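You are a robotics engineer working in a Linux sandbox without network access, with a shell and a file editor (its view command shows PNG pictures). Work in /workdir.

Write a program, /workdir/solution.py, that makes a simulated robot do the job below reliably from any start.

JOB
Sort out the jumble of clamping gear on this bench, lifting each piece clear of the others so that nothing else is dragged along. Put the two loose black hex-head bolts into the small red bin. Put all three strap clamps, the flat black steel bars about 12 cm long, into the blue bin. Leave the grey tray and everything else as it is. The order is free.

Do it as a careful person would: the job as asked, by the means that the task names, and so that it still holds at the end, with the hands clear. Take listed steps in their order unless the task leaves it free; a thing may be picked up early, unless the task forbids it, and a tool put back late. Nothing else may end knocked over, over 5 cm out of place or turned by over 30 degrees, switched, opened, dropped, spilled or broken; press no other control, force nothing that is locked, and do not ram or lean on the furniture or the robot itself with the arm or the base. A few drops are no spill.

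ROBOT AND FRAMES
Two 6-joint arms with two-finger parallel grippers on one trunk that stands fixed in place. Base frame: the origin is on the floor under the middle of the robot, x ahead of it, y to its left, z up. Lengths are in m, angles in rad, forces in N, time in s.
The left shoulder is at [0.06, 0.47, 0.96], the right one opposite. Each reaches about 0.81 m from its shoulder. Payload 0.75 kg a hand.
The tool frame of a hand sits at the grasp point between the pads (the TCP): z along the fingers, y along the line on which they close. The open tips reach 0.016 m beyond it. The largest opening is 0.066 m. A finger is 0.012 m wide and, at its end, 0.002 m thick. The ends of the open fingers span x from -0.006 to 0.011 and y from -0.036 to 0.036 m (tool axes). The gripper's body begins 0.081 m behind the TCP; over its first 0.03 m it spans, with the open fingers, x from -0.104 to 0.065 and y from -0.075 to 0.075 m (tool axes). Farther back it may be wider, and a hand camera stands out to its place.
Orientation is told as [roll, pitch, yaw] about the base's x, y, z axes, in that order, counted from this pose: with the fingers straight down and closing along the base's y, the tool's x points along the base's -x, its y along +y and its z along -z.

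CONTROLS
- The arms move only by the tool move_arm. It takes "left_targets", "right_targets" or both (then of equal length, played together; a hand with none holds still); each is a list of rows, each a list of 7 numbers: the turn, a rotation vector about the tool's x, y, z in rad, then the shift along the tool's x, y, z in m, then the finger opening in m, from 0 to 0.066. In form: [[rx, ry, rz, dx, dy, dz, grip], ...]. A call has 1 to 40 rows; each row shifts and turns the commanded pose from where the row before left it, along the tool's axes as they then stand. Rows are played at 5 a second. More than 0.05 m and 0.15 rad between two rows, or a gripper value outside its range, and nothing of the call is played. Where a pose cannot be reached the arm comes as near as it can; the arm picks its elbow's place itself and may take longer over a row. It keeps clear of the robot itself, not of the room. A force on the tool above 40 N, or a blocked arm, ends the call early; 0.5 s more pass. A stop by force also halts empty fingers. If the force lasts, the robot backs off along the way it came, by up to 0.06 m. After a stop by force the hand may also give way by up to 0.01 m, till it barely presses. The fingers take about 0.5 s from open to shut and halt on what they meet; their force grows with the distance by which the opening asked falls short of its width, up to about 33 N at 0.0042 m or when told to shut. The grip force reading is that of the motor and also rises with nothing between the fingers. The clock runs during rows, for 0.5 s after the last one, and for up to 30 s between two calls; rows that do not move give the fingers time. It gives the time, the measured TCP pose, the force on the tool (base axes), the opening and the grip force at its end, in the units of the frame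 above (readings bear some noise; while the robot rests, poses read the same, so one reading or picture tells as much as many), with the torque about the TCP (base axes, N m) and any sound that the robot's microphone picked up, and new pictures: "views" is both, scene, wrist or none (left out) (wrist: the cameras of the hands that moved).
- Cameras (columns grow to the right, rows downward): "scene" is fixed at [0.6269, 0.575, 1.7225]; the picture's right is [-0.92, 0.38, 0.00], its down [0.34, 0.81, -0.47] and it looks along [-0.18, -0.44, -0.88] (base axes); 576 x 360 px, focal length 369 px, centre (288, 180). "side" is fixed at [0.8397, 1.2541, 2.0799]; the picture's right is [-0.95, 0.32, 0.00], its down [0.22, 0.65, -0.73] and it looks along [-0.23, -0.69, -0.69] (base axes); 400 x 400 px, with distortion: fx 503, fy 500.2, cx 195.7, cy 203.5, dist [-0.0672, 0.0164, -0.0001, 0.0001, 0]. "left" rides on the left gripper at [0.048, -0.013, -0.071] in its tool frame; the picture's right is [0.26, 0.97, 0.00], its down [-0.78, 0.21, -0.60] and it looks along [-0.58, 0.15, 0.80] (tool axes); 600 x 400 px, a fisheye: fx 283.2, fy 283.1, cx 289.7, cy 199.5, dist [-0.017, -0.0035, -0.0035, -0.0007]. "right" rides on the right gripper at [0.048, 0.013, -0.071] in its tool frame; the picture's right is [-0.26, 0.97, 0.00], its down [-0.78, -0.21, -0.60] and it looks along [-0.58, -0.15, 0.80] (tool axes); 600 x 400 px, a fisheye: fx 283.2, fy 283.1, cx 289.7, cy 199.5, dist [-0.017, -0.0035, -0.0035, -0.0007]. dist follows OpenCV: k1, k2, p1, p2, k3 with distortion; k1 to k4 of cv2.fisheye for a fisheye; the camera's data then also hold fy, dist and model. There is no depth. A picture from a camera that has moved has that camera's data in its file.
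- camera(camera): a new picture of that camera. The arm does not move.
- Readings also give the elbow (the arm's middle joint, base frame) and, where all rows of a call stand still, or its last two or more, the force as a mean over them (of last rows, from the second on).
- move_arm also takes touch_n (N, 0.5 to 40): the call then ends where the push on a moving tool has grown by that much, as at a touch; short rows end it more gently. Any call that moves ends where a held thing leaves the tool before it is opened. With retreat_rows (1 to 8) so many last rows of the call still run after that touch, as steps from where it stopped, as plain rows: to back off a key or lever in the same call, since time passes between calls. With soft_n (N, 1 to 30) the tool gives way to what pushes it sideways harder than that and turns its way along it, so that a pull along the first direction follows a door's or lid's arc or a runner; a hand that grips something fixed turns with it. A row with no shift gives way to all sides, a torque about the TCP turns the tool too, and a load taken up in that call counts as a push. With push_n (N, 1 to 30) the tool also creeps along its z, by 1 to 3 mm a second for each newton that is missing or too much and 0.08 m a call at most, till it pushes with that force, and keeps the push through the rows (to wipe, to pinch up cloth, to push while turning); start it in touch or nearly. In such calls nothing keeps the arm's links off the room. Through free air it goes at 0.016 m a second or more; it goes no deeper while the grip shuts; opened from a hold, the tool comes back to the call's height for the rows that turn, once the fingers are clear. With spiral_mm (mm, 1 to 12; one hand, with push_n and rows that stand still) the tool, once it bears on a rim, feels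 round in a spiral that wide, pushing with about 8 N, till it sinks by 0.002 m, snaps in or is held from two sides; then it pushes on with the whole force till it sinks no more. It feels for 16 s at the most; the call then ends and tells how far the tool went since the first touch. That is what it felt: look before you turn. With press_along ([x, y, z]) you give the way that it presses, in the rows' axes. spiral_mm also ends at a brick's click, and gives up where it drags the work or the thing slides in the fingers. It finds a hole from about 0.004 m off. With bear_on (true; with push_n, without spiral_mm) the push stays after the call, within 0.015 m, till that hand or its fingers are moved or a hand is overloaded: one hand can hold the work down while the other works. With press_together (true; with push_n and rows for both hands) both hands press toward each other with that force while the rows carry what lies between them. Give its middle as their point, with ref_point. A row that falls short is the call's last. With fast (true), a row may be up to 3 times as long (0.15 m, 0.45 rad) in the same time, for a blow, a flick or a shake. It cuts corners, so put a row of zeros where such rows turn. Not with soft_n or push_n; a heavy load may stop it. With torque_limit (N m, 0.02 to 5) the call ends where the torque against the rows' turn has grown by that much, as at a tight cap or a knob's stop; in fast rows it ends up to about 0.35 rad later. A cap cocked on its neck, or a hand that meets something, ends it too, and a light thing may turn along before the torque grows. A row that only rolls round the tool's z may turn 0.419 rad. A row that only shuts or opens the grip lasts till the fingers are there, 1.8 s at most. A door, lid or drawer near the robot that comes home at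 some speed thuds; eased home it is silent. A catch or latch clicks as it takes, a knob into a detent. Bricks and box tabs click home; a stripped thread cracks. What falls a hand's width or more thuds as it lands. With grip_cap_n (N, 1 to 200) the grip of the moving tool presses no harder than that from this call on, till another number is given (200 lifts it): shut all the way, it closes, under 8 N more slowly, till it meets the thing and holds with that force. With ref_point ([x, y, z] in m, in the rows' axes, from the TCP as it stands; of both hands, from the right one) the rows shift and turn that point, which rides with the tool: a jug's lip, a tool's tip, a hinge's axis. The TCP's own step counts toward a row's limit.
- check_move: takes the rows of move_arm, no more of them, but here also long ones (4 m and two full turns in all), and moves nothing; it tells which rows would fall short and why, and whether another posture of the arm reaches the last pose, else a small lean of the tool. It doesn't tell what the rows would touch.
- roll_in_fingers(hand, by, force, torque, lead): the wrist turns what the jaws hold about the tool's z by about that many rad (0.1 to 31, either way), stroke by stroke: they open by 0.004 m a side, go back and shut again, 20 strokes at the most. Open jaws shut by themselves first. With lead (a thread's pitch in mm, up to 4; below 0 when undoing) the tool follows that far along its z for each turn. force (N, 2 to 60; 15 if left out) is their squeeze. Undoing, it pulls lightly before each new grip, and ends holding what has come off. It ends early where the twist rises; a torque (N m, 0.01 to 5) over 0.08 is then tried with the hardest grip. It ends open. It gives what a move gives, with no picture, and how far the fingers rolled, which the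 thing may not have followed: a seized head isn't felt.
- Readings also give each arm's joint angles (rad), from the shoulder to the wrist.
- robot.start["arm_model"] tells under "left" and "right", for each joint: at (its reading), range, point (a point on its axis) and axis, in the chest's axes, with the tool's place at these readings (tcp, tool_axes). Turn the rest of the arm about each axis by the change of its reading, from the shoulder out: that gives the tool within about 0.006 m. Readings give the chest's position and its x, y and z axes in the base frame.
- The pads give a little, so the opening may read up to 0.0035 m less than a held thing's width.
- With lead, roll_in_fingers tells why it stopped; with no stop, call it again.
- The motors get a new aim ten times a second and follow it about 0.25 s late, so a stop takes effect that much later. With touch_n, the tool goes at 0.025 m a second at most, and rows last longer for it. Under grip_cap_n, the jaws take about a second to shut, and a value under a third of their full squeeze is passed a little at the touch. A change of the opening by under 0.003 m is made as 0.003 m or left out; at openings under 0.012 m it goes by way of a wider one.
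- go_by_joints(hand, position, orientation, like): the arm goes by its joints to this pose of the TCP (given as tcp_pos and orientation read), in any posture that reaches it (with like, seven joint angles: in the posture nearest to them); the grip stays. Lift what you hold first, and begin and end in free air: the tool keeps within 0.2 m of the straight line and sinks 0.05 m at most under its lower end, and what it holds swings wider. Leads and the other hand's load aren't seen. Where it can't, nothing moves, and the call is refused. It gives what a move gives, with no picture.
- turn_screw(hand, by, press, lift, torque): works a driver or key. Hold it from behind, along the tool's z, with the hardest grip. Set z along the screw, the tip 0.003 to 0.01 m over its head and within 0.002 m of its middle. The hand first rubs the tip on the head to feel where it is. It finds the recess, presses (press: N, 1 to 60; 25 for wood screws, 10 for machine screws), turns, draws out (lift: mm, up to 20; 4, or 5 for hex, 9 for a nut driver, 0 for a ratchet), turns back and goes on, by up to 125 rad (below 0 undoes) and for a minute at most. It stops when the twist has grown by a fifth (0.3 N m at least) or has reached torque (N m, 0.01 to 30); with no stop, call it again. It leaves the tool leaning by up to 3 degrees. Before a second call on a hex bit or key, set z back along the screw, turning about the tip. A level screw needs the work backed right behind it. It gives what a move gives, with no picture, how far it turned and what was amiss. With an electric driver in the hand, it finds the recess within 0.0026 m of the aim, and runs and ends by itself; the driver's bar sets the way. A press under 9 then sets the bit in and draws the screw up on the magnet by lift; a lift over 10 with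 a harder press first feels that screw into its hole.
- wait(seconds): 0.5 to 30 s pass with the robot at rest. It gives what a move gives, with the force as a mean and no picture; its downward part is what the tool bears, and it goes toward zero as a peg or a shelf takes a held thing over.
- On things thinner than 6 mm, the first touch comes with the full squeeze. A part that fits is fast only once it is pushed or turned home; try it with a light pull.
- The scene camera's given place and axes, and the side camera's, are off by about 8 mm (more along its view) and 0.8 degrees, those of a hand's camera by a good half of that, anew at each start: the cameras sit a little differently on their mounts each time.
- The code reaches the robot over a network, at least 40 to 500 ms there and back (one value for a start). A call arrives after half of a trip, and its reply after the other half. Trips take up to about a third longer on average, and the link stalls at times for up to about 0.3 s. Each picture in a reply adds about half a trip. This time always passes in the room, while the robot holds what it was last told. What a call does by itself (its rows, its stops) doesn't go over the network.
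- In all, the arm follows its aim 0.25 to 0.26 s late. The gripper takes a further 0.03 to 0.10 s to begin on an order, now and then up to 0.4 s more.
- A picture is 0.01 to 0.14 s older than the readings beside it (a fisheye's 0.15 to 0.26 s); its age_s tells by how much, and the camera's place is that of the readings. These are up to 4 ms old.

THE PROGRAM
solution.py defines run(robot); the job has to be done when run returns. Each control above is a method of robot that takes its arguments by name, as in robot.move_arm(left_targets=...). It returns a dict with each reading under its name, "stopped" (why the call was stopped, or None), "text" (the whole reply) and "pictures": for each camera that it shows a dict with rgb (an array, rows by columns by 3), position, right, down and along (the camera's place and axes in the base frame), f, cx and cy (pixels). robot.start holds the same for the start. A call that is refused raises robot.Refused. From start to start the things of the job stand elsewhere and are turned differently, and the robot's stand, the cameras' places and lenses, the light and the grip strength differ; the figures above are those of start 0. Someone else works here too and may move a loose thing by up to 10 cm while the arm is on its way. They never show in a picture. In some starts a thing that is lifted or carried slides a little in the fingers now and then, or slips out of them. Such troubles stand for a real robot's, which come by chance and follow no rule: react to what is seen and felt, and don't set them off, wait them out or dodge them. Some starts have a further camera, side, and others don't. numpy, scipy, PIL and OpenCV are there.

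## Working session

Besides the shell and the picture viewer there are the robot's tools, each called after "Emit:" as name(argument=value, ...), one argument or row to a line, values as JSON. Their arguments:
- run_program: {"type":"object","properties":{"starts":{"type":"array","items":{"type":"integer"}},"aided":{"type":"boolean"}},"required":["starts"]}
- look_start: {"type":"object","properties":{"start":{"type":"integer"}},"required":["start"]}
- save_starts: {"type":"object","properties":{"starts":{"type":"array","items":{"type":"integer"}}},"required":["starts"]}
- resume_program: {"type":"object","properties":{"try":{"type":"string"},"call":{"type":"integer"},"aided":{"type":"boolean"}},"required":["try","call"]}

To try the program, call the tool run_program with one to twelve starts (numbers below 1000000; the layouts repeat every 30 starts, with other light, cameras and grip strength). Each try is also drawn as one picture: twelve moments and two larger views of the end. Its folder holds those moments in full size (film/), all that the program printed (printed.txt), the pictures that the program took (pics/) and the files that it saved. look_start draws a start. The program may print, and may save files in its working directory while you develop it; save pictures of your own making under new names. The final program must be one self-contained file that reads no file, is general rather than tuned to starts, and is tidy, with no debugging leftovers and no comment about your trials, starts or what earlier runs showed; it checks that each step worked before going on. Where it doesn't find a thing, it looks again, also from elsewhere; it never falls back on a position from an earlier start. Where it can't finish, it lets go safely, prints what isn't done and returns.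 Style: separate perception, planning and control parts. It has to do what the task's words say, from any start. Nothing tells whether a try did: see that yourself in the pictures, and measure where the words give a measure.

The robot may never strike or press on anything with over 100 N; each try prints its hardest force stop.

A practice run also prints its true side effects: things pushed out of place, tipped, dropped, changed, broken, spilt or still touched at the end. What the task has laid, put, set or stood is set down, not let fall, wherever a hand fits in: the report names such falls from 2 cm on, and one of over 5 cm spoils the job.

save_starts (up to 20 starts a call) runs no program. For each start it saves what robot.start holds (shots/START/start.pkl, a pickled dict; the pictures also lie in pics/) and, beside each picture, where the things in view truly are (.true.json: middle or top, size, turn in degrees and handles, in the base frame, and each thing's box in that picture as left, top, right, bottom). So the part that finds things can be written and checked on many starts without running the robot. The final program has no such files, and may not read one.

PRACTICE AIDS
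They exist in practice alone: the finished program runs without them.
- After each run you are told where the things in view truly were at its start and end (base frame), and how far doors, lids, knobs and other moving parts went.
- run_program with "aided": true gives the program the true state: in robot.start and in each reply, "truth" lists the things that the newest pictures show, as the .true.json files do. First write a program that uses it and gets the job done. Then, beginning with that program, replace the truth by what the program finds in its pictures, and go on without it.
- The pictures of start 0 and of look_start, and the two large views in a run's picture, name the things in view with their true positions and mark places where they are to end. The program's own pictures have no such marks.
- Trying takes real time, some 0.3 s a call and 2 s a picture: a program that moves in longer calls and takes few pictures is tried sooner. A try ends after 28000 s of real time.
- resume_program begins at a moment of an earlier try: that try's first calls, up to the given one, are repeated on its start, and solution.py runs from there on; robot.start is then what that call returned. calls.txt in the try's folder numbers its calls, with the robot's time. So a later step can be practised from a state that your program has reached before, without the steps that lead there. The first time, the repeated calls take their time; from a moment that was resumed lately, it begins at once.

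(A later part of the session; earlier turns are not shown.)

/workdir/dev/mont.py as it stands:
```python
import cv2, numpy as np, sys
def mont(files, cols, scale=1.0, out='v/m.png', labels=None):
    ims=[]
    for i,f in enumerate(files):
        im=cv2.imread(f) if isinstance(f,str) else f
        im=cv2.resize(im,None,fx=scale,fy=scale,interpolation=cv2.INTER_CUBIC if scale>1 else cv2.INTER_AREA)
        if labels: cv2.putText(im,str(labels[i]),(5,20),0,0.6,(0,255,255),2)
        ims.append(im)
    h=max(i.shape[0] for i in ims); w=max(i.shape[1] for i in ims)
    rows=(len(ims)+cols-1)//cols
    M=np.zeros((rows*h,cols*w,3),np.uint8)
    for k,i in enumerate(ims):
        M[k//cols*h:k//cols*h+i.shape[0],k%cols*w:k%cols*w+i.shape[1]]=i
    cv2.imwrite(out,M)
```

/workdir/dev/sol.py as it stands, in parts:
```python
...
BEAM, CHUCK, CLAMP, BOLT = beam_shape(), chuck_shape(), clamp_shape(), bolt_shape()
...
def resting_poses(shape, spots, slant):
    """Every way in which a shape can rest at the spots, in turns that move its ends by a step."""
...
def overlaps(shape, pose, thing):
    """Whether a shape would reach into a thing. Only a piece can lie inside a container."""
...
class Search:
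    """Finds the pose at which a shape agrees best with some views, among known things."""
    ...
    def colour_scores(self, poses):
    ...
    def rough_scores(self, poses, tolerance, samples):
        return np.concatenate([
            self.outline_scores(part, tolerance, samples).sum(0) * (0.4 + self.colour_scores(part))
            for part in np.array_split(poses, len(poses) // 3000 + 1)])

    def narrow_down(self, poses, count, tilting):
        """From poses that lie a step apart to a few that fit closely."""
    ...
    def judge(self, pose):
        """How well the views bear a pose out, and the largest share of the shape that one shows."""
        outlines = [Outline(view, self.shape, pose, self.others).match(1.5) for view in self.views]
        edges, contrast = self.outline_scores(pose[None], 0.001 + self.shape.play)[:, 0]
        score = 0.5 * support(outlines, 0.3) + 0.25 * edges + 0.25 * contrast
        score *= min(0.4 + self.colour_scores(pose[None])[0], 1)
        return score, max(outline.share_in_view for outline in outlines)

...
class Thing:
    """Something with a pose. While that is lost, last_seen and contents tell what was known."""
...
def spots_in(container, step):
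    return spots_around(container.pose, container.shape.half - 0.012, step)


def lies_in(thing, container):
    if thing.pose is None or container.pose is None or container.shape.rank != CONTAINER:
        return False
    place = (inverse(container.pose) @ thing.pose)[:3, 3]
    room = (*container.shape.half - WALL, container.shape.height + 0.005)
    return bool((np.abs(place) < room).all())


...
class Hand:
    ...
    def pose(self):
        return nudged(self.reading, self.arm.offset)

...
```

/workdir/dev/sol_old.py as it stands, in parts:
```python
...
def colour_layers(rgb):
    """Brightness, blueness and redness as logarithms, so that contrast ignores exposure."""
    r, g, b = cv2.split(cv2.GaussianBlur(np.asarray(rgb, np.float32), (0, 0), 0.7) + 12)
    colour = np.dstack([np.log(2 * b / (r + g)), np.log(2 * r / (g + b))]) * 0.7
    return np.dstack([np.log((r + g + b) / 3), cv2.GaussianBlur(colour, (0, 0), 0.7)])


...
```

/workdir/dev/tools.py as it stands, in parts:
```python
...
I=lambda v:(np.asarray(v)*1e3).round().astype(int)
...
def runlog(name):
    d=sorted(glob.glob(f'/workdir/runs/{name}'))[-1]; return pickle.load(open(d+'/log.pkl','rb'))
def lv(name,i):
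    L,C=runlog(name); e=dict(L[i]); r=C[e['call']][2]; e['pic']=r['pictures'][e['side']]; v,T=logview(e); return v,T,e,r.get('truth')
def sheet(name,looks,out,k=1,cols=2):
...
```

Emit:
run_program(
  starts=[208,209,95],
)

```text
start 208: the program ran to its end; ended at 396 s after 137 calls; force stops 0; side effects: none; picture: runs/032_start208/film.png
truly, at the start (base frame, m): long hex bolt middle [0.375, -0.085, 0.791], turned -120.0 degrees; reject bin middle [0.388, -0.269, 0.806], turned 25.0 degrees; long hex bolt middle [0.438, -0.08, 0.791], turned -70.0 degrees; strap clamp middle [0.424, 0.097, 0.799], turned 180.0 degrees; parts bin middle [0.633, 0.182, 0.812], turned 123.0 degrees; strap clamp middle [0.375, 0.024, 0.799], turned -90.0 degrees; strap clamp middle [0.438, 0.024, 0.799], turned -90.0 degrees; first bench front tapping arm elbow middle [0.509, -0.105, 1.24], turned to -0.0 degrees (shut -64.0, open 236.0); report tray middle [0.405, -0.01, 0.793], turned -90.0 degrees; first bench front tapping arm gas spring rod middle [0.454, -0.016, 1.283], turned to -0.0 degrees (shut -80.0, open 80.0); first bench front tapping arm lower bar middle [0.293, 0.0, 1.335], turned to -0.0 degrees (shut 9.0, open -56.0); empty tap holder middle [0.395, 0.39, 0.813], turned 180.0 degrees; first bench front tapping arm housing middle [0.657, 0.145, 1.095], turned to 0.0 degrees (shut -110.0, open 110.0); first bench front tapping arm gas spring middle [0.363, 0.029, 1.385], slid to -0.0 (shut -0.12, open 0.12); shop rag middle [0.617, -0.209, 0.789], its own corners [[0.656, -0.14, 0.787], [0.57, -0.192, 0.777], [0.645, -0.28, 0.777], [0.561, -0.197, 0.777]], 40% lying open; empty tap holder middle [-0.01, 0.149, 1.273], turned -180.0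 degrees
truly, at the end (base frame, m): long hex bolt middle [0.379, -0.244, 0.792], turned -155.0 degrees; reject bin middle [0.388, -0.269, 0.806], turned 25.0 degrees; long hex bolt middle [0.397, -0.283, 0.792], turned -134.0 degrees; strap clamp middle [0.585, 0.147, 0.799], turned 123.0 degrees; parts bin middle [0.633, 0.182, 0.812], turned 123.0 degrees; strap clamp middle [0.652, 0.195, 0.799], turned -48.0 degrees; strap clamp middle [0.619, 0.173, 0.799], turned -38.0 degrees; empty tap holder middle [0.395, 0.39, 0.813], turned 180.0 degrees; setting block middle [0.625, -0.34, 0.802], turned -132.0 degrees; shop rag middle [0.617, -0.209, 0.789], its own corners [[0.656, -0.14, 0.787], [0.57, -0.192, 0.777], [0.645, -0.28, 0.777], [0.561, -0.197, 0.777]], 40% lying open; first bench rear tapping arm housing middle [0.62, -0.57, 1.095], turned to 0.0 degrees (shut -110.0, open 110.0); adjustable wrench middle [0.737, -0.177, 0.784], turned -140.0 degrees; first bench front tapping arm housing middle [0.657, 0.145, 1.095], turned to 0.0 degrees (shut -110.0, open 110.0); report tray middle [0.405, -0.01, 0.793], turned -90.0 degrees; first bench rear tapping arm power switch middle [0.718, -0.449, 1.19], turned to 0.0 degrees (shut 0.0, open 90.0); first bench front tapping arm power switch middle [0.733, 0.28, 1.19], turned to 0.0 degrees (shut 0.0, open 90.0)
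truly, parts that move: first bench front tapping arm elbow turns from -64 (shut) to 236 (open) degrees: -0 at the start, -0 to -0 on the way, -0 at the end; first bench front tapping arm gas spring rod turns from -80 (shut) to 80 (open) degrees: -0 at the start, -0 to -0 on the way, -0 at the end; first bench front tapping arm lower bar turns from 9 (shut) to -56 (open) degrees: -0 at the start, -0 to -0 on the way, -0 at the end; first bench front tapping arm housing turns from -110 (shut) to 110 (open) degrees: 0 at the start, 0 to 0 on the way, 0 at the end; first bench front tapping arm gas spring slides from -120 (shut) to 120 (open) mm: -0 at the start, -0 to -0 on the way, -0 at the end; first bench rear tapping arm housing turns from -110 (shut) to 110 (open) degrees: 0 at the start, 0 to 0 on the way, 0 at the end; first bench right drawer slides from 0 (shut) to 380 (open) mm: 0 at the start, 0 to 0 on the way, 0 at the end; first bench left drawer slides from 0 (shut) to 380 (open) mm: 0 at the start, 0 to 0 on the way, 0 at the end

start 209: the program ran to its end; ended at 404 s after 141 calls; force stops 0; side effects: none; picture: runs/032_start209/film.png
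truly, at the start (base frame, m): long hex bolt middle [0.425, -0.135, 0.791], turned -120.0 degrees; reject bin middle [0.457, -0.431, 0.806], turned -157.0 degrees; long hex bolt middle [0.488, -0.13, 0.791], turned -70.0 degrees; strap clamp middle [0.474, 0.047, 0.799], turned 180.0 degrees; parts bin middle [0.655, 0.144, 0.812], turned 11.0 degrees; strap clamp middle [0.425, -0.026, 0.799], turned -90.0 degrees; strap clamp middle [0.488, -0.026, 0.799], turned -90.0 degrees; first bench front tapping arm lower bar middle [0.343, -0.05, 1.335], turned to -0.0 degrees (shut 9.0, open -56.0); first bench front tapping arm gas spring rod middle [0.504, -0.066, 1.283], turned to -0.0 degrees (shut -80.0, open 80.0); first bench front tapping arm elbow middle [0.559, -0.155, 1.24], turned to -0.0 degrees (shut -64.0, open 236.0); empty tap holder middle [0.04, 0.098, 1.273], turned 180.0 degrees; first bench front tapping arm gas spring middle [0.413, -0.021, 1.385], slid to -0.0 (shut -0.12, open 0.12); first bench front tapping arm upper bar middle [0.346, -0.051, 1.431], turned to -0.0 degrees (shut -61.0, open 14.0); first bench front tapping arm chuck middle [0.04, 0.098, 1.31], turned to -0.0 degrees (shut 0.0, open 360.0); report tray middle [0.455, -0.06, 0.793], turned -90.0 degrees; empty tap holder middle [0.445, 0.34, 0.813], turned 180.0 degrees
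truly, at the end (base frame, m): long hex bolt middle [0.441, -0.408, 0.792], turned -158.0 degrees; reject bin middle [0.457, -0.431, 0.806], turned -157.0 degrees; long hex bolt middle [0.465, -0.448, 0.791], turned -147.0 degrees; strap clamp middle [0.638, 0.132, 0.799], turned 119.0 degrees; parts bin middle [0.652, 0.143, 0.812], turned 11.0 degrees; strap clamp middle [0.687, 0.175, 0.799], turned -68.0 degrees; strap clamp middle [0.651, 0.17, 0.799], turned -55.0 degrees; empty tap holder middle [0.445, 0.34, 0.813], turned 180.0 degrees; setting block middle [0.675, -0.39, 0.802], turned -132.0 degrees; shop rag middle [0.667, -0.259, 0.789], its own corners [[0.706, -0.19, 0.787], [0.62, -0.243, 0.777], [0.695, -0.331, 0.777], [0.611, -0.248, 0.777]], 40% lying open; first bench rear tapping arm housing middle [0.67, -0.62, 1.095], turned to 0.0 degrees (shut -110.0, open 110.0); first bench right drawer middle [0.5, -0.266, 0.602], slid to 0.0 (shut 0.0, open 0.38); report tray middle [0.456, -0.061, 0.793], turned -90.0 degrees; adjustable wrench middle [0.787, -0.227, 0.784], turned -140.0 degrees; first bench front tapping arm elbow middle [0.559, -0.155, 1.24], turned to -0.0 degrees (shut -64.0, open 236.0); first bench left drawer middle [0.5, 0.166, 0.602], slid to 0.0 (shut 0.0, open 0.38)
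truly, parts that move: first bench front tapping arm lower bar turns from 9 (shut) to -56 (open) degrees: -0 at the start, -0 to -0 on the way, -0 at the end; first bench front tapping arm gas spring rod turns from -80 (shut) to 80 (open) degrees: -0 at the start, -0 to -0 on the way, -0 at the end; first bench front tapping arm elbow turns from -64 (shut) to 236 (open) degrees: -0 at the start, -0 to -0 on the way, -0 at the end; first bench front tapping arm gas spring slides from -120 (shut) to 120 (open) mm: -0 at the start, -0 to -0 on the way, -0 at the end; first bench front tapping arm upper bar turns from -61 (shut) to 14 (open) degrees: -0 at the start, -0 to -0 on the way, -0 at the end; first bench front tapping arm chuck turns from 0 (shut) to 360 (open) degrees: -0 at the start, -0 to -0 on the way, -0 at the end; first bench rear tapping arm housing turns from -110 (shut) to 110 (open) degrees: 0 at the start, 0 to 0 on the way, 0 at the end; first bench right drawer slides from 0 (shut) to 380 (open) mm: 0 at the start, 0 to 0 on the way, 0 at the end

start 95: the program ran to its end; ended at 753 s after 212 calls; force stops 0; side effects: none; picture: runs/032_start95/film.png
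truly, at the start (base frame, m): long hex bolt middle [0.275, -0.035, 0.791], turned -120.0 degrees; reject bin middle [0.348, -0.196, 0.806], turned 114.0 degrees; long hex bolt middle [0.338, -0.03, 0.791], turned -70.0 degrees; strap clamp middle [0.324, 0.147, 0.799], turned 180.0 degrees; parts bin middle [0.598, 0.275, 0.812], turned -86.0 degrees; strap clamp middle [0.275, 0.074, 0.799], turned -90.0 degrees; strap clamp middle [0.338, 0.074, 0.799], turned -90.0 degrees; first bench rear tapping arm housing middle [0.52, -0.52, 1.095], turned to 0.0 degrees (shut -110.0, open 110.0); first bench front tapping arm housing middle [0.557, 0.195, 1.095], turned to 0.0 degrees (shut -110.0, open 110.0); empty tap holder middle [0.295, 0.44, 0.813], turned 180.0 degrees; first bench front tapping arm gas spring rod middle [0.354, 0.034, 1.283], turned to -0.0 degrees (shut -80.0, open 80.0); first bench front tapping arm power switch middle [0.633, 0.33, 1.19], turned to 0.0 degrees (shut 0.0, open 90.0); report tray middle [0.305, 0.04, 0.793], turned -90.0 degrees; first bench rear tapping arm power switch middle [0.618, -0.399, 1.19], turned to 0.0 degrees (shut 0.0, open 90.0); setting block middle [0.525, -0.29, 0.802], turned -132.0 degrees; first bench front tapping arm lower bar middle [0.193, 0.05, 1.335], turned to -0.0 degrees (shut 9.0, open -56.0)
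truly, at the end (base frame, m): long hex bolt middle [0.372, -0.182, 0.792], turned 133.0 degrees; reject bin middle [0.35, -0.195, 0.806], turned 114.0 degrees; long hex bolt middle [0.338, -0.202, 0.79], turned -83.0 degrees; strap clamp middle [0.544, 0.266, 0.799], turned 113.0 degrees; parts bin middle [0.592, 0.275, 0.812], turned -85.0 degrees; strap clamp middle [0.616, 0.271, 0.799], turned -69.0 degrees; strap clamp middle [0.579, 0.272, 0.799], turned -78.0 degrees; setting block middle [0.525, -0.29, 0.802], turned -132.0 degrees; shop rag middle [0.517, -0.159, 0.789], its own corners [[0.556, -0.09, 0.787], [0.47, -0.142, 0.777], [0.545, -0.23, 0.777], [0.461, -0.147, 0.777]], 40% lying open; empty tap holder middle [0.295, 0.44, 0.813], turned 180.0 degrees; first bench rear tapping arm housing middle [0.52, -0.52, 1.095], turned to 0.0 degrees (shut -110.0, open 110.0); adjustable wrench middle [0.637, -0.127, 0.784], turned -140.0 degrees; first bench rear tapping arm power switch middle [0.618, -0.399, 1.19], turned to 0.0 degrees (shut 0.0, open 90.0); first bench front tapping arm power switch middle [0.633, 0.33, 1.19], turned to 0.0 degrees (shut 0.0, open 90.0); shop rag middle [0.517, 0.049, 0.787], its own corners [[0.565, 0.082, 0.777], [0.485, 0.039, 0.777], [0.42, 0.01, 0.777], [0.592, 0.0, 0.777]], 49% lying open; report tray middle [0.306, 0.04, 0.793], turned -90.0 degrees
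truly, parts that move: first bench rear tapping arm housing turns from -110 (shut) to 110 (open) degrees: 0 at the start, 0 to 0 on the way, 0 at the end; first bench front tapping arm housing turns from -110 (shut) to 110 (open) degrees: 0 at the start, 0 to 0 on the way, 0 at the end; first bench front tapping arm gas spring rod turns from -80 (shut) to 80 (open) degrees: -0 at the start, -0 to -0 on the way, -0 at the end; first bench front tapping arm power switch turns from 0 (shut) to 90 (open) degrees: 0 at the start, 0 to 0 on the way, 0 at the end; first bench rear tapping arm power switch turns from 0 (shut) to 90 (open) degrees: 0 at the start, 0 to 0 on the way, 0 at the end; first bench front tapping arm lower bar turns from 9 (shut) to -56 (open) degrees: -0 at the start, -0 to -0 on the way, -0 at the end; first bench front tapping arm elbow turns from -64 (shut) to 236 (open) degrees: -0 at the start, -0 to -0 on the way, -0 at the end; first bench right drawer slides from 0 (shut) to 380 (open) mm: 0 at the start, 0 to 0 on the way, 0 at the end
Setback: there is no way into the blue bin
Setback: there is no way into the blue bin
Setback: there is no way into the blue bin
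Setback: there is no way into the blue bin
Setback: there is no way into the blue bin
Setback: there is no way into the blue bin
Not done: a strap clamp is not seen in the blue bin.
```

```bash
cd /workdir; grep -v '^    [lr] c' runs/032_start95/out.txt | cut -c1-190 | awk '/^TAKE/{p=1} p' | head -125
```

```text
TAKE s1 [335  74 796] 89 cost 0.4 [44 21  0] lean [ 0.42 -0.12]
      cand 1 0.50 [336  74 797] 89
  look 2 c10 [329  78 874] [ -5  -1  -4  43 -37 -73] tray:0.92 s0:0.71 s1:0.51 s2:0.68 b3:0.89 b4:0.87 3.6s
      cand 1 
  look 3 c12 [334  82 850] [ -6  -2  -4  41 -37 -75] tray:0.93 s0:0.68 s1:0.52 s2:0.83 b3:0.87 3.0s
LOSE s1
DELIVER blue bin
  look 4 c16 [334  76 854] [ -5  -1  -4  41 -41 -75] tray:0.76 s2:0.84 1.7s
      carry 17.4 to [573 274 803] 104
  look 5 c18 [426 337 920] [ -7   3  -2  42 -23 -74] tray:0.78 1.9s
      carry None
SETBACK there is no way into the blue bin
DELIVER blue bin
  look 6 c19 [426 337 920] [ -7   3  -2  42 -22 -72] tray:0.79 2.7s
      carry None
SETBACK there is no way into the blue bin
DELIVER blue bin
  look 7 c20 [426 337 920] [ -7   2  -2  42 -22 -70] tray:0.78 2.7s
      carry None
SETBACK there is no way into the blue bin
DELIVER blue bin
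  look 8 c21 [426 337 920] [ -7   2  -3  42 -22 -69] tray:0.79 3.1s
      carry None
SETBACK there is no way into the blue bin
DELIVER blue bin
  look 9 c22 [426 337 920] [ -7   2  -3  42 -23 -68] tray:0.79 3.0s
      carry None
SETBACK there is no way into the blue bin
DELIVER blue bin
  look 10 c23 [426 337 920] [ -7   2  -3  42 -23 -67] tray:0.81 3.1s
      carry None
SETBACK there is no way into the blue bin
DELIVER tray
  look 11 c24 [426 337 919] [ -7   2  -3  42 -24 -66] tray:0.81 2.9s
      carry 4.5 to [317  64 797] 70
  look 12 c26 [293 264 930] [ -7   2  -3  42 -24 -66]  1.8s
      carry 4.2 to [317  64 797] 70
  look 13 c28 [321  65 898] [ -4   1  -5  38 -42 -66] tray:0.75 b4:0.84 1.4s
      carry 3.9 to [317  64 797] 70
PLACE s1 [320  61 796] 70
      cand 1 
LOSE s1
  look 14 c38 [319  68 905] [ -4   1  -6  34 -43 -67] tray:0.89 s0:0.73 s2:0.62 b3:0.84 b4:0.85 2.8s
FACE [303  33 776]
  look 15 c40 [270  36 945] [ -1   0  -2  31 -51 -58] tray:0.91 red :0.77 s2:0.67 b3:0.85 b4:0.90 1.7s
FACE [303  33 776]
  look 16 c42 [323  99 925] [ -4   0  -4  29 -47 -66] tray:0.86 red :0.73 s2:0.81 1.4s
      cand 3 0.65 [315  59 796] 70; 0.56 [318  65 796] -109; 0.50 [317  58 796] 66; 0.44 [320  73 797] 70
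PLACE s1 [315  59 796] 70
TAKE s1 [315  59 796] 70 cost 4.5 [41 16  0] lean [ 0.68 -0.24]
  look 17 c45 [313  67 873] [-12  -1  -7  34 -49 -78] tray:0.86 s0:0.79 s1:0.74 s2:0.70 b3:0.88 b4:0.90 1.3s
  look 18 c47 [317  66 851] [-13  -1  -6  36 -49 -79] tray:0.87 s1:0.79 b3:0.89 b4:0.89 1.2s
LOSE s1
DELIVER blue bin
  look 19 c51 [321  76 861] [-10   0  -7  37 -53 -76] tray:0.83 b4:0.86 2.0s
      carry 16.7 to [571 273 797] 94
  look 20 c53 [445 284 918] [-12   1  -5  44 -38 -68] tray:0.79 1.5s
      carry 14.2 to [572 273 797] 94
  look 21 c55 [528 272 895] [-13  -3  -7  59 -34 -66] tray:0.76 blue:0.90 1.8s
      carry 5.0 to [571 273 797] 94
PLACE s1 [575 272 796] 95
  look 22 c65 [529 276 903] [-13  -3  -8  62 -33 -65] tray:0.79 blue:0.92 s1:0.70 1.3s
TAKE s2 [270  74 796] 89 cost 0.2 [44 21  0] lean [0.43 0.  ]
  look 23 c67 [276  84 882] [ -8  -2  -4  51 -55 -84] tray:0.85 s0:0.74 s2:0.72 b3:0.86 1.6s
  look 24 c69 [269  82 847] [ -9  -2  -4  47 -54 -87] tray:0.82 s2:0.59 1.2s
LOSE s2
DELIVER blue bin
  look 25 c73 [272  75 855] [ -8  -2  -4  46 -58 -86]  1.5s
      carry 10.9 to [616 276 810] 113 z[-0.18 -0.19  0.97]
  look 26 c75 [427 236 918] [ -8   1  -5  47 -30 -73] tray:0.84 1.9s
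      carry 11.4 to [616 275 810] 113 z[-0.18 -0.19  0.97]
  look 27 c77 [526 277 895] [-10  -2  -5  61 -26 -75] tray:0.76 blue:0.88 s1:0.64 1.5s
      carry 7.3 to [616 276 810] 113 z[-0.18 -0.19  0.97]
PLACE s2 [624 272 796] 113
      cand 1 
LOSE s2
  look 28 c86 [528 277 901] [-10  -2  -5  64 -27 -73] tray:0.74 blue:0.88 s1:0.46 1.8s
FACE [588 276 776]
  look 29 c88 [499 397 945] [ -8  -1  -4  66 -21 -67] blue:0.77 1.6s
FACE [588 276 776]
  look 30 c90 [440 266 951] [ -4  -2   1  62 -36 -70] tapp:0.70 blue:0.82 1.3s
      cand 3 0.60 [615 271 796] 111; 0.57 [615 272 796] 112; 0.48 [617 268 796] 110; 0.40 [614 274 796] -64
PLACE s2 [615 271 796] 111
TAKE s0 [317 150 797] 0 cost 3.8 [32 10 17] lean [ 0.52 -0.12]
  look 31 c93 [310 143 878] [ -4  -6   4  37 -41 -85] tray:0.82 s0:0.84 b4:0.87 1.3s
  look 32 c95 [309 146 848] [ -4  -6   3  38 -38 -87] tray:0.86 s0:0.74 b4:0.88 1.3s
LOSE s0
PLACE s0 [318 131 796] 0
TAKE s0 [318 131 796] 0 cost 1.1 [41 21  0] lean [0.52 0.  ]
  look 33 c107 [311 130 877] [ -4  -6   3  43 -38 -88] tray:0.85 red :0.70 s0:0.87 b4:0.89 1.7s
  look 34 c109 [311 130 847] [ -4  -6   2  43 -37 -91] tray:0.89 s0:0.79 b4:0.88 1.3s
LOSE s0
DELIVER blue bin
  look 35 c113 [306 128 856] [ -3  -6   3  44 -39 -87] tray:0.88 b4:0.88 1.4s
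      carry 10.6 to [529 275 797] -66
  look 36 c116 [429 331 918] [ -8   0   1  61 -28 -83]  1.8s
      carry 8.4 to [530 274 797] -66
      cand 1 0.56 [571 270 797] -82; 0.49 [571 271 797] 94; 0.49 [577 270 796] -88; 0.48 [568 263 788] 94 z[ 0.  1. -0.]
LOSE s1
  look 37 c118 [526 277 887] [-10  -2  -4  63 -27 -81] tray:0.77 s2:0.67 2.4s
      carry 7.5 to [529 275 797] -66
PLACE s0 [543 274 796] -64
      cand 1 0.71 [536 269 796] 113; 0.65 [536 270 796] -66; 0.56 [576 272 797] -79; 0.56 [574 271 796] 99
LOSE s0
PLACE s0 [536 270 796] -66
      cand 1 0.55 [574 271 796] 99; 0.55 [576 272 797] -78; 0.48 [585 266 789] 101 z[-0.  1.  0.]; 0.46 [577 272 796] 102
LOSE s2
PLACE s2 [574 271 796] 99
  look 38 c127 [528 280 897] [-10  -2  -5  64 -27 -79] tray:0.77 blue:0.68 s0:0.66 s2:0.55 3.2s
FACE [589 276 776]
  look 39 c129 [497 399 945] [-10   0  -2  67 -33 -69] blue:0.58 1.8s
FACE [589 276 776]
      cand 1 0.64 [614 270 796] 114; 0.62 [611 270 796] 111; 0.61 [611 271 797] 112; 0.52 [626 275 789] 115 z[-0.  1.  0.]
LOSE s0
PLACE s0 [614 270 796] 114
  look 40 c131 [442 265 946] [ -4   0  -1  60 -52 -78] tapp:0.71 blue:0.64 2.3s
      cand 1 
FACE [589 276 776]
      cand 1 0.50 [571 269 796] 112; 0.46 [571 274 797] -67; 0.46 [578 271 796] 103; 0.40 [570 275 796] -58
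  look 41 c133 [488 310 900] [ -3  -1  -2  61 -39 -82] blue:0.74 s0:0.50 s2:0.45 2.4s
      cand 2 
      cand 2 
      cand 2 
      cand 2 0.36 [535 274 815] -49 z[-0.54 -0.84 -0.04]; 0.36 [537 273 815] -59 z[-0.38 -0.92 -0.03]
      cand 2 
```

```bash
cd /workdir; grep -v '^    [lr] c' runs/032_start95/out.txt | cut -c1-170 | awk '/look 41 /{p=1} p' | grep -v 'carry\|DELIVER' | tail -42; cd dev; export OMP_NUM_THREADS=1; python3 -c "
from tools import *
import sol_old
sheet('032_start95',[28,37,38,39,40,41],'a95.png')
for i in (2,3,14,22,28,37,38,39,40,41):
    v,T,e,_=lv('032_start95',i); print(i,(v.layers-sol_old.colour_layers(v.rgb))[0,0])
"
```

```text
  look 59 c193 [499 399 943] [ -6   0  -3  70 -22 -78] blue:0.59 1.3s
FACE [589 276 776]
  look 60 c195 [439 267 949] [ -4  -1   0  61 -51 -77] tapp:0.73 blue:0.66 1.3s
      cand 3 
FACE [589 276 776]
      cand 1 0.48 [571 269 797] 112; 0.48 [572 274 797] -68; 0.44 [578 271 796] 103; 0.40 [567 274 789] -80 z[-0.  1. -0.]
  look 61 c197 [489 308 899] [ -3  -2  -2  60 -38 -79] blue:0.74 s0:0.61 s2:0.46 2.4s
      cand 4 
      cand 4 0.41 [542 268 809] -66 z[-0.29 -0.03  0.96]; 0.37 [540 269 803] -65 z[-0.16  0.05  0.99]; 0.33 [538 267 812] -69 z[-0.23  0.1   0.97]
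      cand 4 0.47 [541 267 803] 112; 0.38 [541 266 809] 113 z[ 0.3  -0.09  0.95]
      cand 4 0.37 [540 268 813] -66 z[-0.36  0.02  0.93]; 0.30 [538 275 812] -56 z[-0.45 -0.89 -0.09]; 0.29 [540 273 813] -61 z[-0.36 -0.93 -0.01]; 0.28 [535 279 817] -65
      cand 4 0.38 [541 263 812] 113 z[ 0.37 -0.08  0.93]; 0.29 [535 278 815] 116 z[ 0.43 -0.04  0.9 ]
FACE [589 276 776]
  look 62 c199 [476 511 968] [ -3  -1  -6  61  -5 -73] blue:0.63 1.3s
      cand 5 
      cand 5 0.39 [541 267 810] -65 z[-0.31  0.03  0.95]; 0.36 [539 280 808] -71 z[-0.21  0.01  0.98]
      cand 5 0.41 [543 265 808] 113 z[0.3  0.02 0.95]
      cand 5 0.33 [536 269 818] -53 z[-0.48 -0.88  0.05]; 0.29 [539 274 814] -62 z[-0.36 -0.93 -0.04]; 0.27 [534 279 818] -63 z[-0.39 -0.06  0.92]
      cand 5 
FACE [573 271 776]
      cand 1 0.66 [582 278 778] -174; 0.66 [582 277 778] 5; 0.53 [599 242 767] 15 z[0.07 0.12 0.99]; 0.52 [586 279 782] 1
LOSE blue
  look 63 c201 [505 400 949] [ -3   0  -4  58 -16 -83]  2.1s
FACE [573 271 776]
  look 64 c203 [424 243 949] [ -4   0   0  64 -44 -78] tapp:0.64 1.4s
      cand 2 0.44 [575 272 797] 100; 0.42 [577 274 797] 96; 0.42 [612 272 796] 111; 0.36 [563 272 789] 95 z[-0. -1.  0.]
FACE [573 271 776]
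  look 65 c205 [477 320 902] [ -4   0   0  64 -44 -78]  1.1s
      cand 3 0.43 [579 274 795] 95; 0.42 [615 273 797] 112 z[ 0.01 -0.16  0.99]; 0.42 [575 274 801] 101; 0.42 [574 273 798] 100
      cand 3 0.40 [548 260 806] -64 z[-0.25 -0.01  0.97]; 0.38 [547 274 807] -75 z[-0.15  0.99  0.05]; 0.38 [608 273 789] -52 z[-0.3  -0.95  0.09]; 0.36 [595 274 797] 95 
      cand 3 0.43 [573 277 800] -78 z[0.15 0.02 0.99]; 0.42 [544 266 810] 113 z[0.3  0.01 0.96]; 0.38 [551 270 804] 111 z[ 0.21 -0.98 -0.01]; 0.38 [614 268 802] 116 z[ 0.
      cand 3 0.43 [538 275 816] -68 z[-0.34 -0.1   0.93]; 0.39 [539 276 816] -66 z[-0.42 -0.05  0.91]; 0.38 [534 266 821] -55 z[-0.52 -0.06  0.85]; 0.37 [557 285 813] -44
      cand 3 0.38 [540 271 817] 110 z[0.42 0.09 0.9 ]; 0.34 [576 288 804] 162 z[ 0.39 -0.92  0.02]; 0.34 [579 284 803] 167 z[ 0.4  -0.92  0.04]; 0.33 [562 261 819] 129 z[
FACE [573 271 776]
  look 66 c207 [460 419 897] [ -5  -2  -3  65 -23 -95]  1.3s
      cand 4 0.38 [576 273 798] 99; 0.36 [611 273 800] 111; 0.36 [575 273 795] 101; 0.36 [573 273 802] 106
      cand 4 0.39 [547 261 810] -65 z[-0.28 -0.04  0.96]; 0.37 [551 246 804] -66 z[-0.27 -0.01  0.96]; 0.35 [541 270 814] -65 z[-0.27 -0.07  0.96]; 0.35 [561 265 820] -50
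      cand 4 0.40 [543 266 810] 112 z[0.33 0.06 0.94]; 0.37 [551 269 803] 111 z[ 0.21 -0.98  0.01]; 0.36 [550 272 804] 117 z[ 0.25 -0.97  0.03]; 0.35 [570 273 806] 105 z[
      cand 4 0.41 [537 276 816] -68 z[-0.35 -0.11  0.93]; 0.35 [544 259 815] -59 z[-0.42  0.91 -0.08]; 0.35 [565 255 818] -49 z[-0.39 -0.    0.92]; 0.32 [560 262 821] -52
      cand 4 0.36 [543 252 813] 128 z[ 0.41 -0.91 -0.02]; 0.34 [542 272 813] 115 z[0.44 0.07 0.89]; 0.34 [560 270 820] 99 z[0.46 0.89 0.04]; 0.33 [561 260 820] 127 z[0.42
FIXTURES ['[386 -92 776] -119', '[301  42 776] 90', '[585 276 776] 4', '[ 345 -193  776] 24'] 5s
END 1379s real 400s cpu
2 [ 0.    -0.007 -0.012]
3 [ 0.    -0.004 -0.013]
14 [ 0.    -0.007 -0.014]
22 [ 0.    -0.003 -0.015]
28 [ 0.    -0.003 -0.014]
37 [ 0.     0.01  -0.028]
38 [ 0.    -0.009 -0.012]
39 [ 0.    -0.012 -0.011]
40 [ 0.    -0.002 -0.014]
41 [ 0.     0.007 -0.018]
```

View /workdir/v/a95.png

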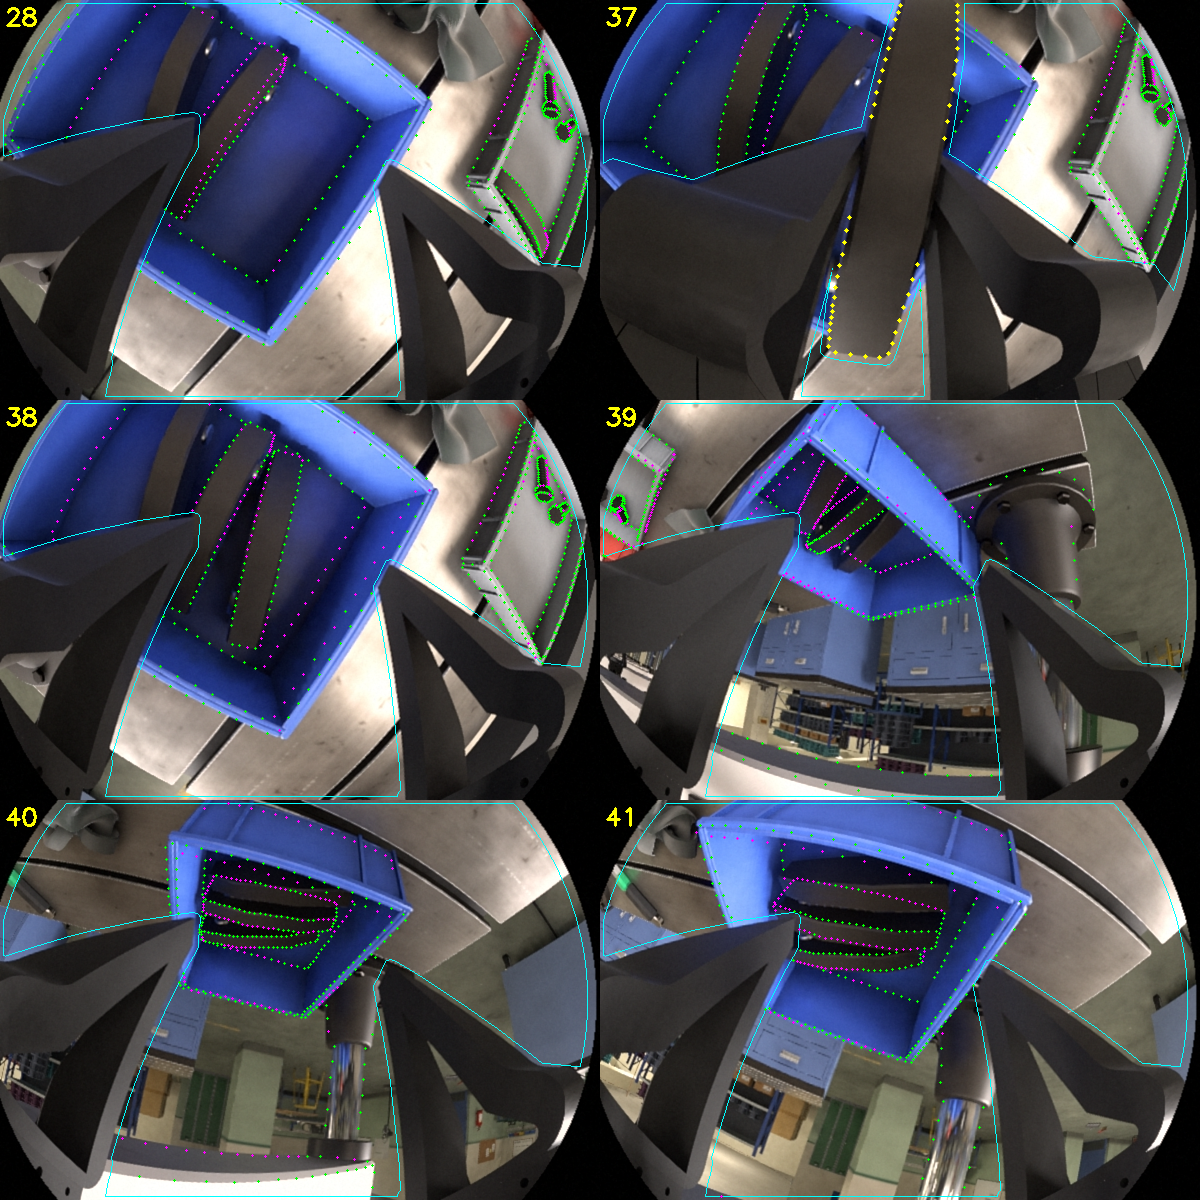

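```bash
cd /workdir/dev; export OMP_NUM_THREADS=1; cat > x8.py <<'E'
from tools import *
nm='032_start95'; L,C=runlog(nm)
for i,j in ((3,1),(14,1),(28,2),(37,1),(38,2)):
    v,T,e,_=lv(nm,i); p=e['prior'][4+j]; t=Thing('',CLAMP,p); O=[o for o in T if np.linalg.norm(o.pose[:3,3]-p[:3,3])>.015]
    c=[c for c in T if lies_in(t,c)][0]; s=Search([v],CLAMP,p[:3,3],O)
    P=resting_poses(CLAMP,spots_in(c,CLAMP.step),0.)
    print(i,'prior',I(p[:3,3]),'judge %.2f share %.2f'%s.judge(p),'colour %.2f rough %.2f'%(s.colour_scores(p[None])[0],s.rough_scores(p[None],.004,180)[0]),len(P))
    for q in s.narrow_down(P,8,False):
        print('    ',I(q[:3,3]),int(np.degrees(np.arctan2(q[1,0],q[0,0]))),'%.2f share %.2f'%s.judge(q),'rough %.2f'%s.rough_scores(q[None],.004,180)[0],[o.name[:4] for o in O if overlaps(CLAMP,q,o)])
E
python3 x8.py; sed -n '/^class Solid/,$p' ../src/10_geometry.py
```

```text
3 prior [335  74 796] judge 0.48 share 0.80 colour 0.81 rough 1.13 141984
     [361 115 788] -88 0.45 share 0.38 rough 1.14 ['tray', 'stra']
     [336 116 788] -93 0.38 share 0.58 rough 1.29 ['tray', 'stra']
     [338 108 796] 86 0.42 share 0.58 rough 1.18 ['tray', 'stra']
     [340 119 788] -89 0.37 share 0.56 rough 1.17 ['tray', 'stra']
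     [330 116 788] -89 0.35 share 0.58 rough 0.95 ['tray', 'stra']
     [332   5 796] -94 0.41 share 0.43 rough 1.28 ['bolt']
     [334 -19 796] -92 0.46 share 0.36 rough 1.42 ['bolt']
     [335  49 796] -92 0.44 share 0.77 rough 1.39 ['bolt']
14 prior [320  61 796] judge 0.19 share 1.00 colour 0.77 rough 0.93 141984
     [363 112 788] 67 0.41 share 0.39 rough 1.28 ['tray', 'stra']
     [332 158 788] -173 0.40 share 0.15 rough 1.45 ['tray', 'stra']
     [371 114 788] -90 0.33 share 0.19 rough 1.16 ['tray', 'stra']
     [365 116 788] -99 0.39 share 0.38 rough 1.40 ['tray', 'stra']
     [363 112 788] 81 0.34 share 0.47 rough 1.54 ['tray', 'stra']
     [376 115 788] -86 0.31 share 0.24 rough 1.08 ['tray', 'stra']
     [301  21 796] 71 0.37 share 0.64 rough 1.34 ['bolt']
     [303  28 796] -110 0.39 share 0.67 rough 1.27 ['bolt']
28 prior [624 272 796] judge 0.12 share 0.00 colour 0.40 rough 0.00 102312
     [579 289 788] -76 0.15 share 0.29 rough 0.55 ['stra']
     [584 288 788] -79 0.20 share 0.09 rough 0.33 ['stra']
     [576 286 788] -82 0.12 share 0.25 rough 0.38 ['stra']
     [573 344 788] 97 0.17 share 0.21 rough 0.31 ['blue', 'stra']
     [567 274 788] 94 0.13 share 0.27 rough 0.35 ['stra']
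     [508 195 796] 2 0.10 share 0.32 rough 0.18 ['blue']
     [580 300 788] -74 0.12 share 0.19 rough 0.31 ['blue', 'stra']
     [562 280 788] 87 0.08 share 0.34 rough 0.22 ['stra']
37 prior [574 271 796] judge 0.36 share 0.62 colour 0.90 rough 1.76 102312
     [571 270 796] -83 0.56 share 0.62 rough 1.84 []
     [571 270 796] 95 0.48 share 0.62 rough 1.76 []
     [578 270 796] -88 0.47 share 0.62 rough 1.68 []
     [575 271 796] 90 0.40 share 0.61 rough 1.80 []
     [580 270 796] 86 0.39 share 0.59 rough 1.57 ['stra']
     [568 270 796] -77 0.45 share 0.62 rough 1.64 []
     [567 263 788] 94 0.47 share 0.41 rough 1.21 []
     [566 270 796] 101 0.37 share 0.61 rough 1.49 []
38 prior [615 271 796] judge 0.22 share 0.55 colour 0.91 rough 1.40 102312
     [610 270 796] 111 0.39 share 0.55 rough 1.28 []
     [610 272 796] -66 0.38 share 0.58 rough 1.26 []
     [601 289 796] -61 0.36 share 0.54 rough 1.17 ['stra']
     [541 284 788] -78 0.47 share 0.44 rough 0.81 ['stra']
     [598 298 796] 113 0.31 share 0.46 rough 0.99 ['blue']
     [599 299 796] -66 0.34 share 0.46 rough 1.10 ['blue']
     [621 241 796] -69 0.30 share 0.53 rough 1.00 ['blue']
     [599 290 796] 118 0.34 share 0.55 rough 1.13 ['stra']
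class Solid:
    """A convex body."""

    def __init__(self, corners):
        self.corners = np.asarray(corners, float)
        self.hull = ConvexHull(self.corners)
        planes = np.unique(self.hull.equations.round(6), axis=0)
        self.normals, self.offsets = planes[:, :3], planes[:, 3]

    def distance(self, points):
        """How far points lie outside at least; below zero inside."""
        return (self.normals @ points.T + self.offsets[:, None]).max(0)

    def hides(self, eye, points, grown=0.0):
        """Whether the body lies between the eye and each of the points."""
        height = self.normals @ eye + self.offsets - grown
        slope = (points - eye) @ self.normals.T
        cross = -height / np.where(np.abs(slope) < 1e-9, 1e-9, slope)
        enter = np.where(slope <= -1e-9, cross, 0.0).max(-1)
        leave = np.where(slope > -1e-9, cross, 1.0).min(-1)
        return np.maximum(enter, 0.0) < np.minimum(leave, 1.0)

    def edges(self):
        """Each edge's two ends and the normals of its two faces."""
        hull = self.hull
        for i, others in enumerate(hull.neighbors):
            for k, j in enumerate(others):
                n, m = hull.equations[i, :3], hull.equations[j, :3]
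                if j > i and n @ m < 0.9999:
                    a, b = self.corners[np.delete(hull.simplices[i], k)]
                    yield a, b, n, m


class Shape:
    """Convex solids, with points along the edges by which the shape is seen.

    An edge with the same normal for both faces is a line drawn on that face.
    tint names the measure of colour that is higher on the shape than around it, if any is.
    core holds points well inside its outline, and lies the attitudes in which it can rest.
    A search tries places that lie a step apart, with turns within yaw_range.
    A hand has to stay out of the shape's bulk, and likes to keep its margin from it.
    """

    def __init__(self, solids, spacing, tint=None, edges=None):
        self.solids, self.tint = [Solid(s) for s in solids], tint
        if edges is None:
            edges = [edge for solid in self.solids for edge in solid.edges()]
        rows = []
        for a, b, n, m in edges:
            a, b = np.asarray(a, float), np.asarray(b, float)
            if np.cross(n, m) @ (b - a) < 0:
                n, m = m, n
            count = max(1, round(np.linalg.norm(b - a) / spacing))
            rows += [[a + (b - a) * (i + 0.5) / count, unit(b - a), n, m] for i in range(count)]
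        self.points, self.tangents, *self.faces = np.array(rows, float).transpose(1, 0, 2)
        likeness = (self.faces[0] * self.faces[1]).sum(1)
        self.sharp = (likeness < 0.4) | (likeness > 0.9999)
        self.lengthwise = np.abs(self.tangents[:, 0]) > 0.8
        self.corners = np.vstack([solid.corners for solid in self.solids] or [self.points])
        self.low, self.high = self.corners.min(0), self.corners.max(0)
        self.ends = np.array([self.low, self.high]) * (1, 0, 0)
        self.envelope, self.radius = Solid(self.corners), np.abs(self.corners[:, 0]).max()
        self.polarity, self.play = np.ones(len(self.points)), 0.0005
        self.bulk, self.margin = self, 0.008
        self.lies, self.core = np.eye(4)[None], self.corners
        self.rank, self.step, self.yaw_range = OVERHEAD, 0.03, (0, 2 * np.pi)

    def distance(self, points, most):
        """How far points lie outside the shape, up to `most`."""
        near = np.abs(points - (self.low + self.high) / 2) < (self.high - self.low) / 2 + most
        near = near[..., 0] & near[..., 1] & near[..., 2]
        distances, close = np.full(near.shape, most), points[near]
        distances[near] = np.min([solid.distance(close) for solid in self.solids], 0, initial=most)
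        return distances
```

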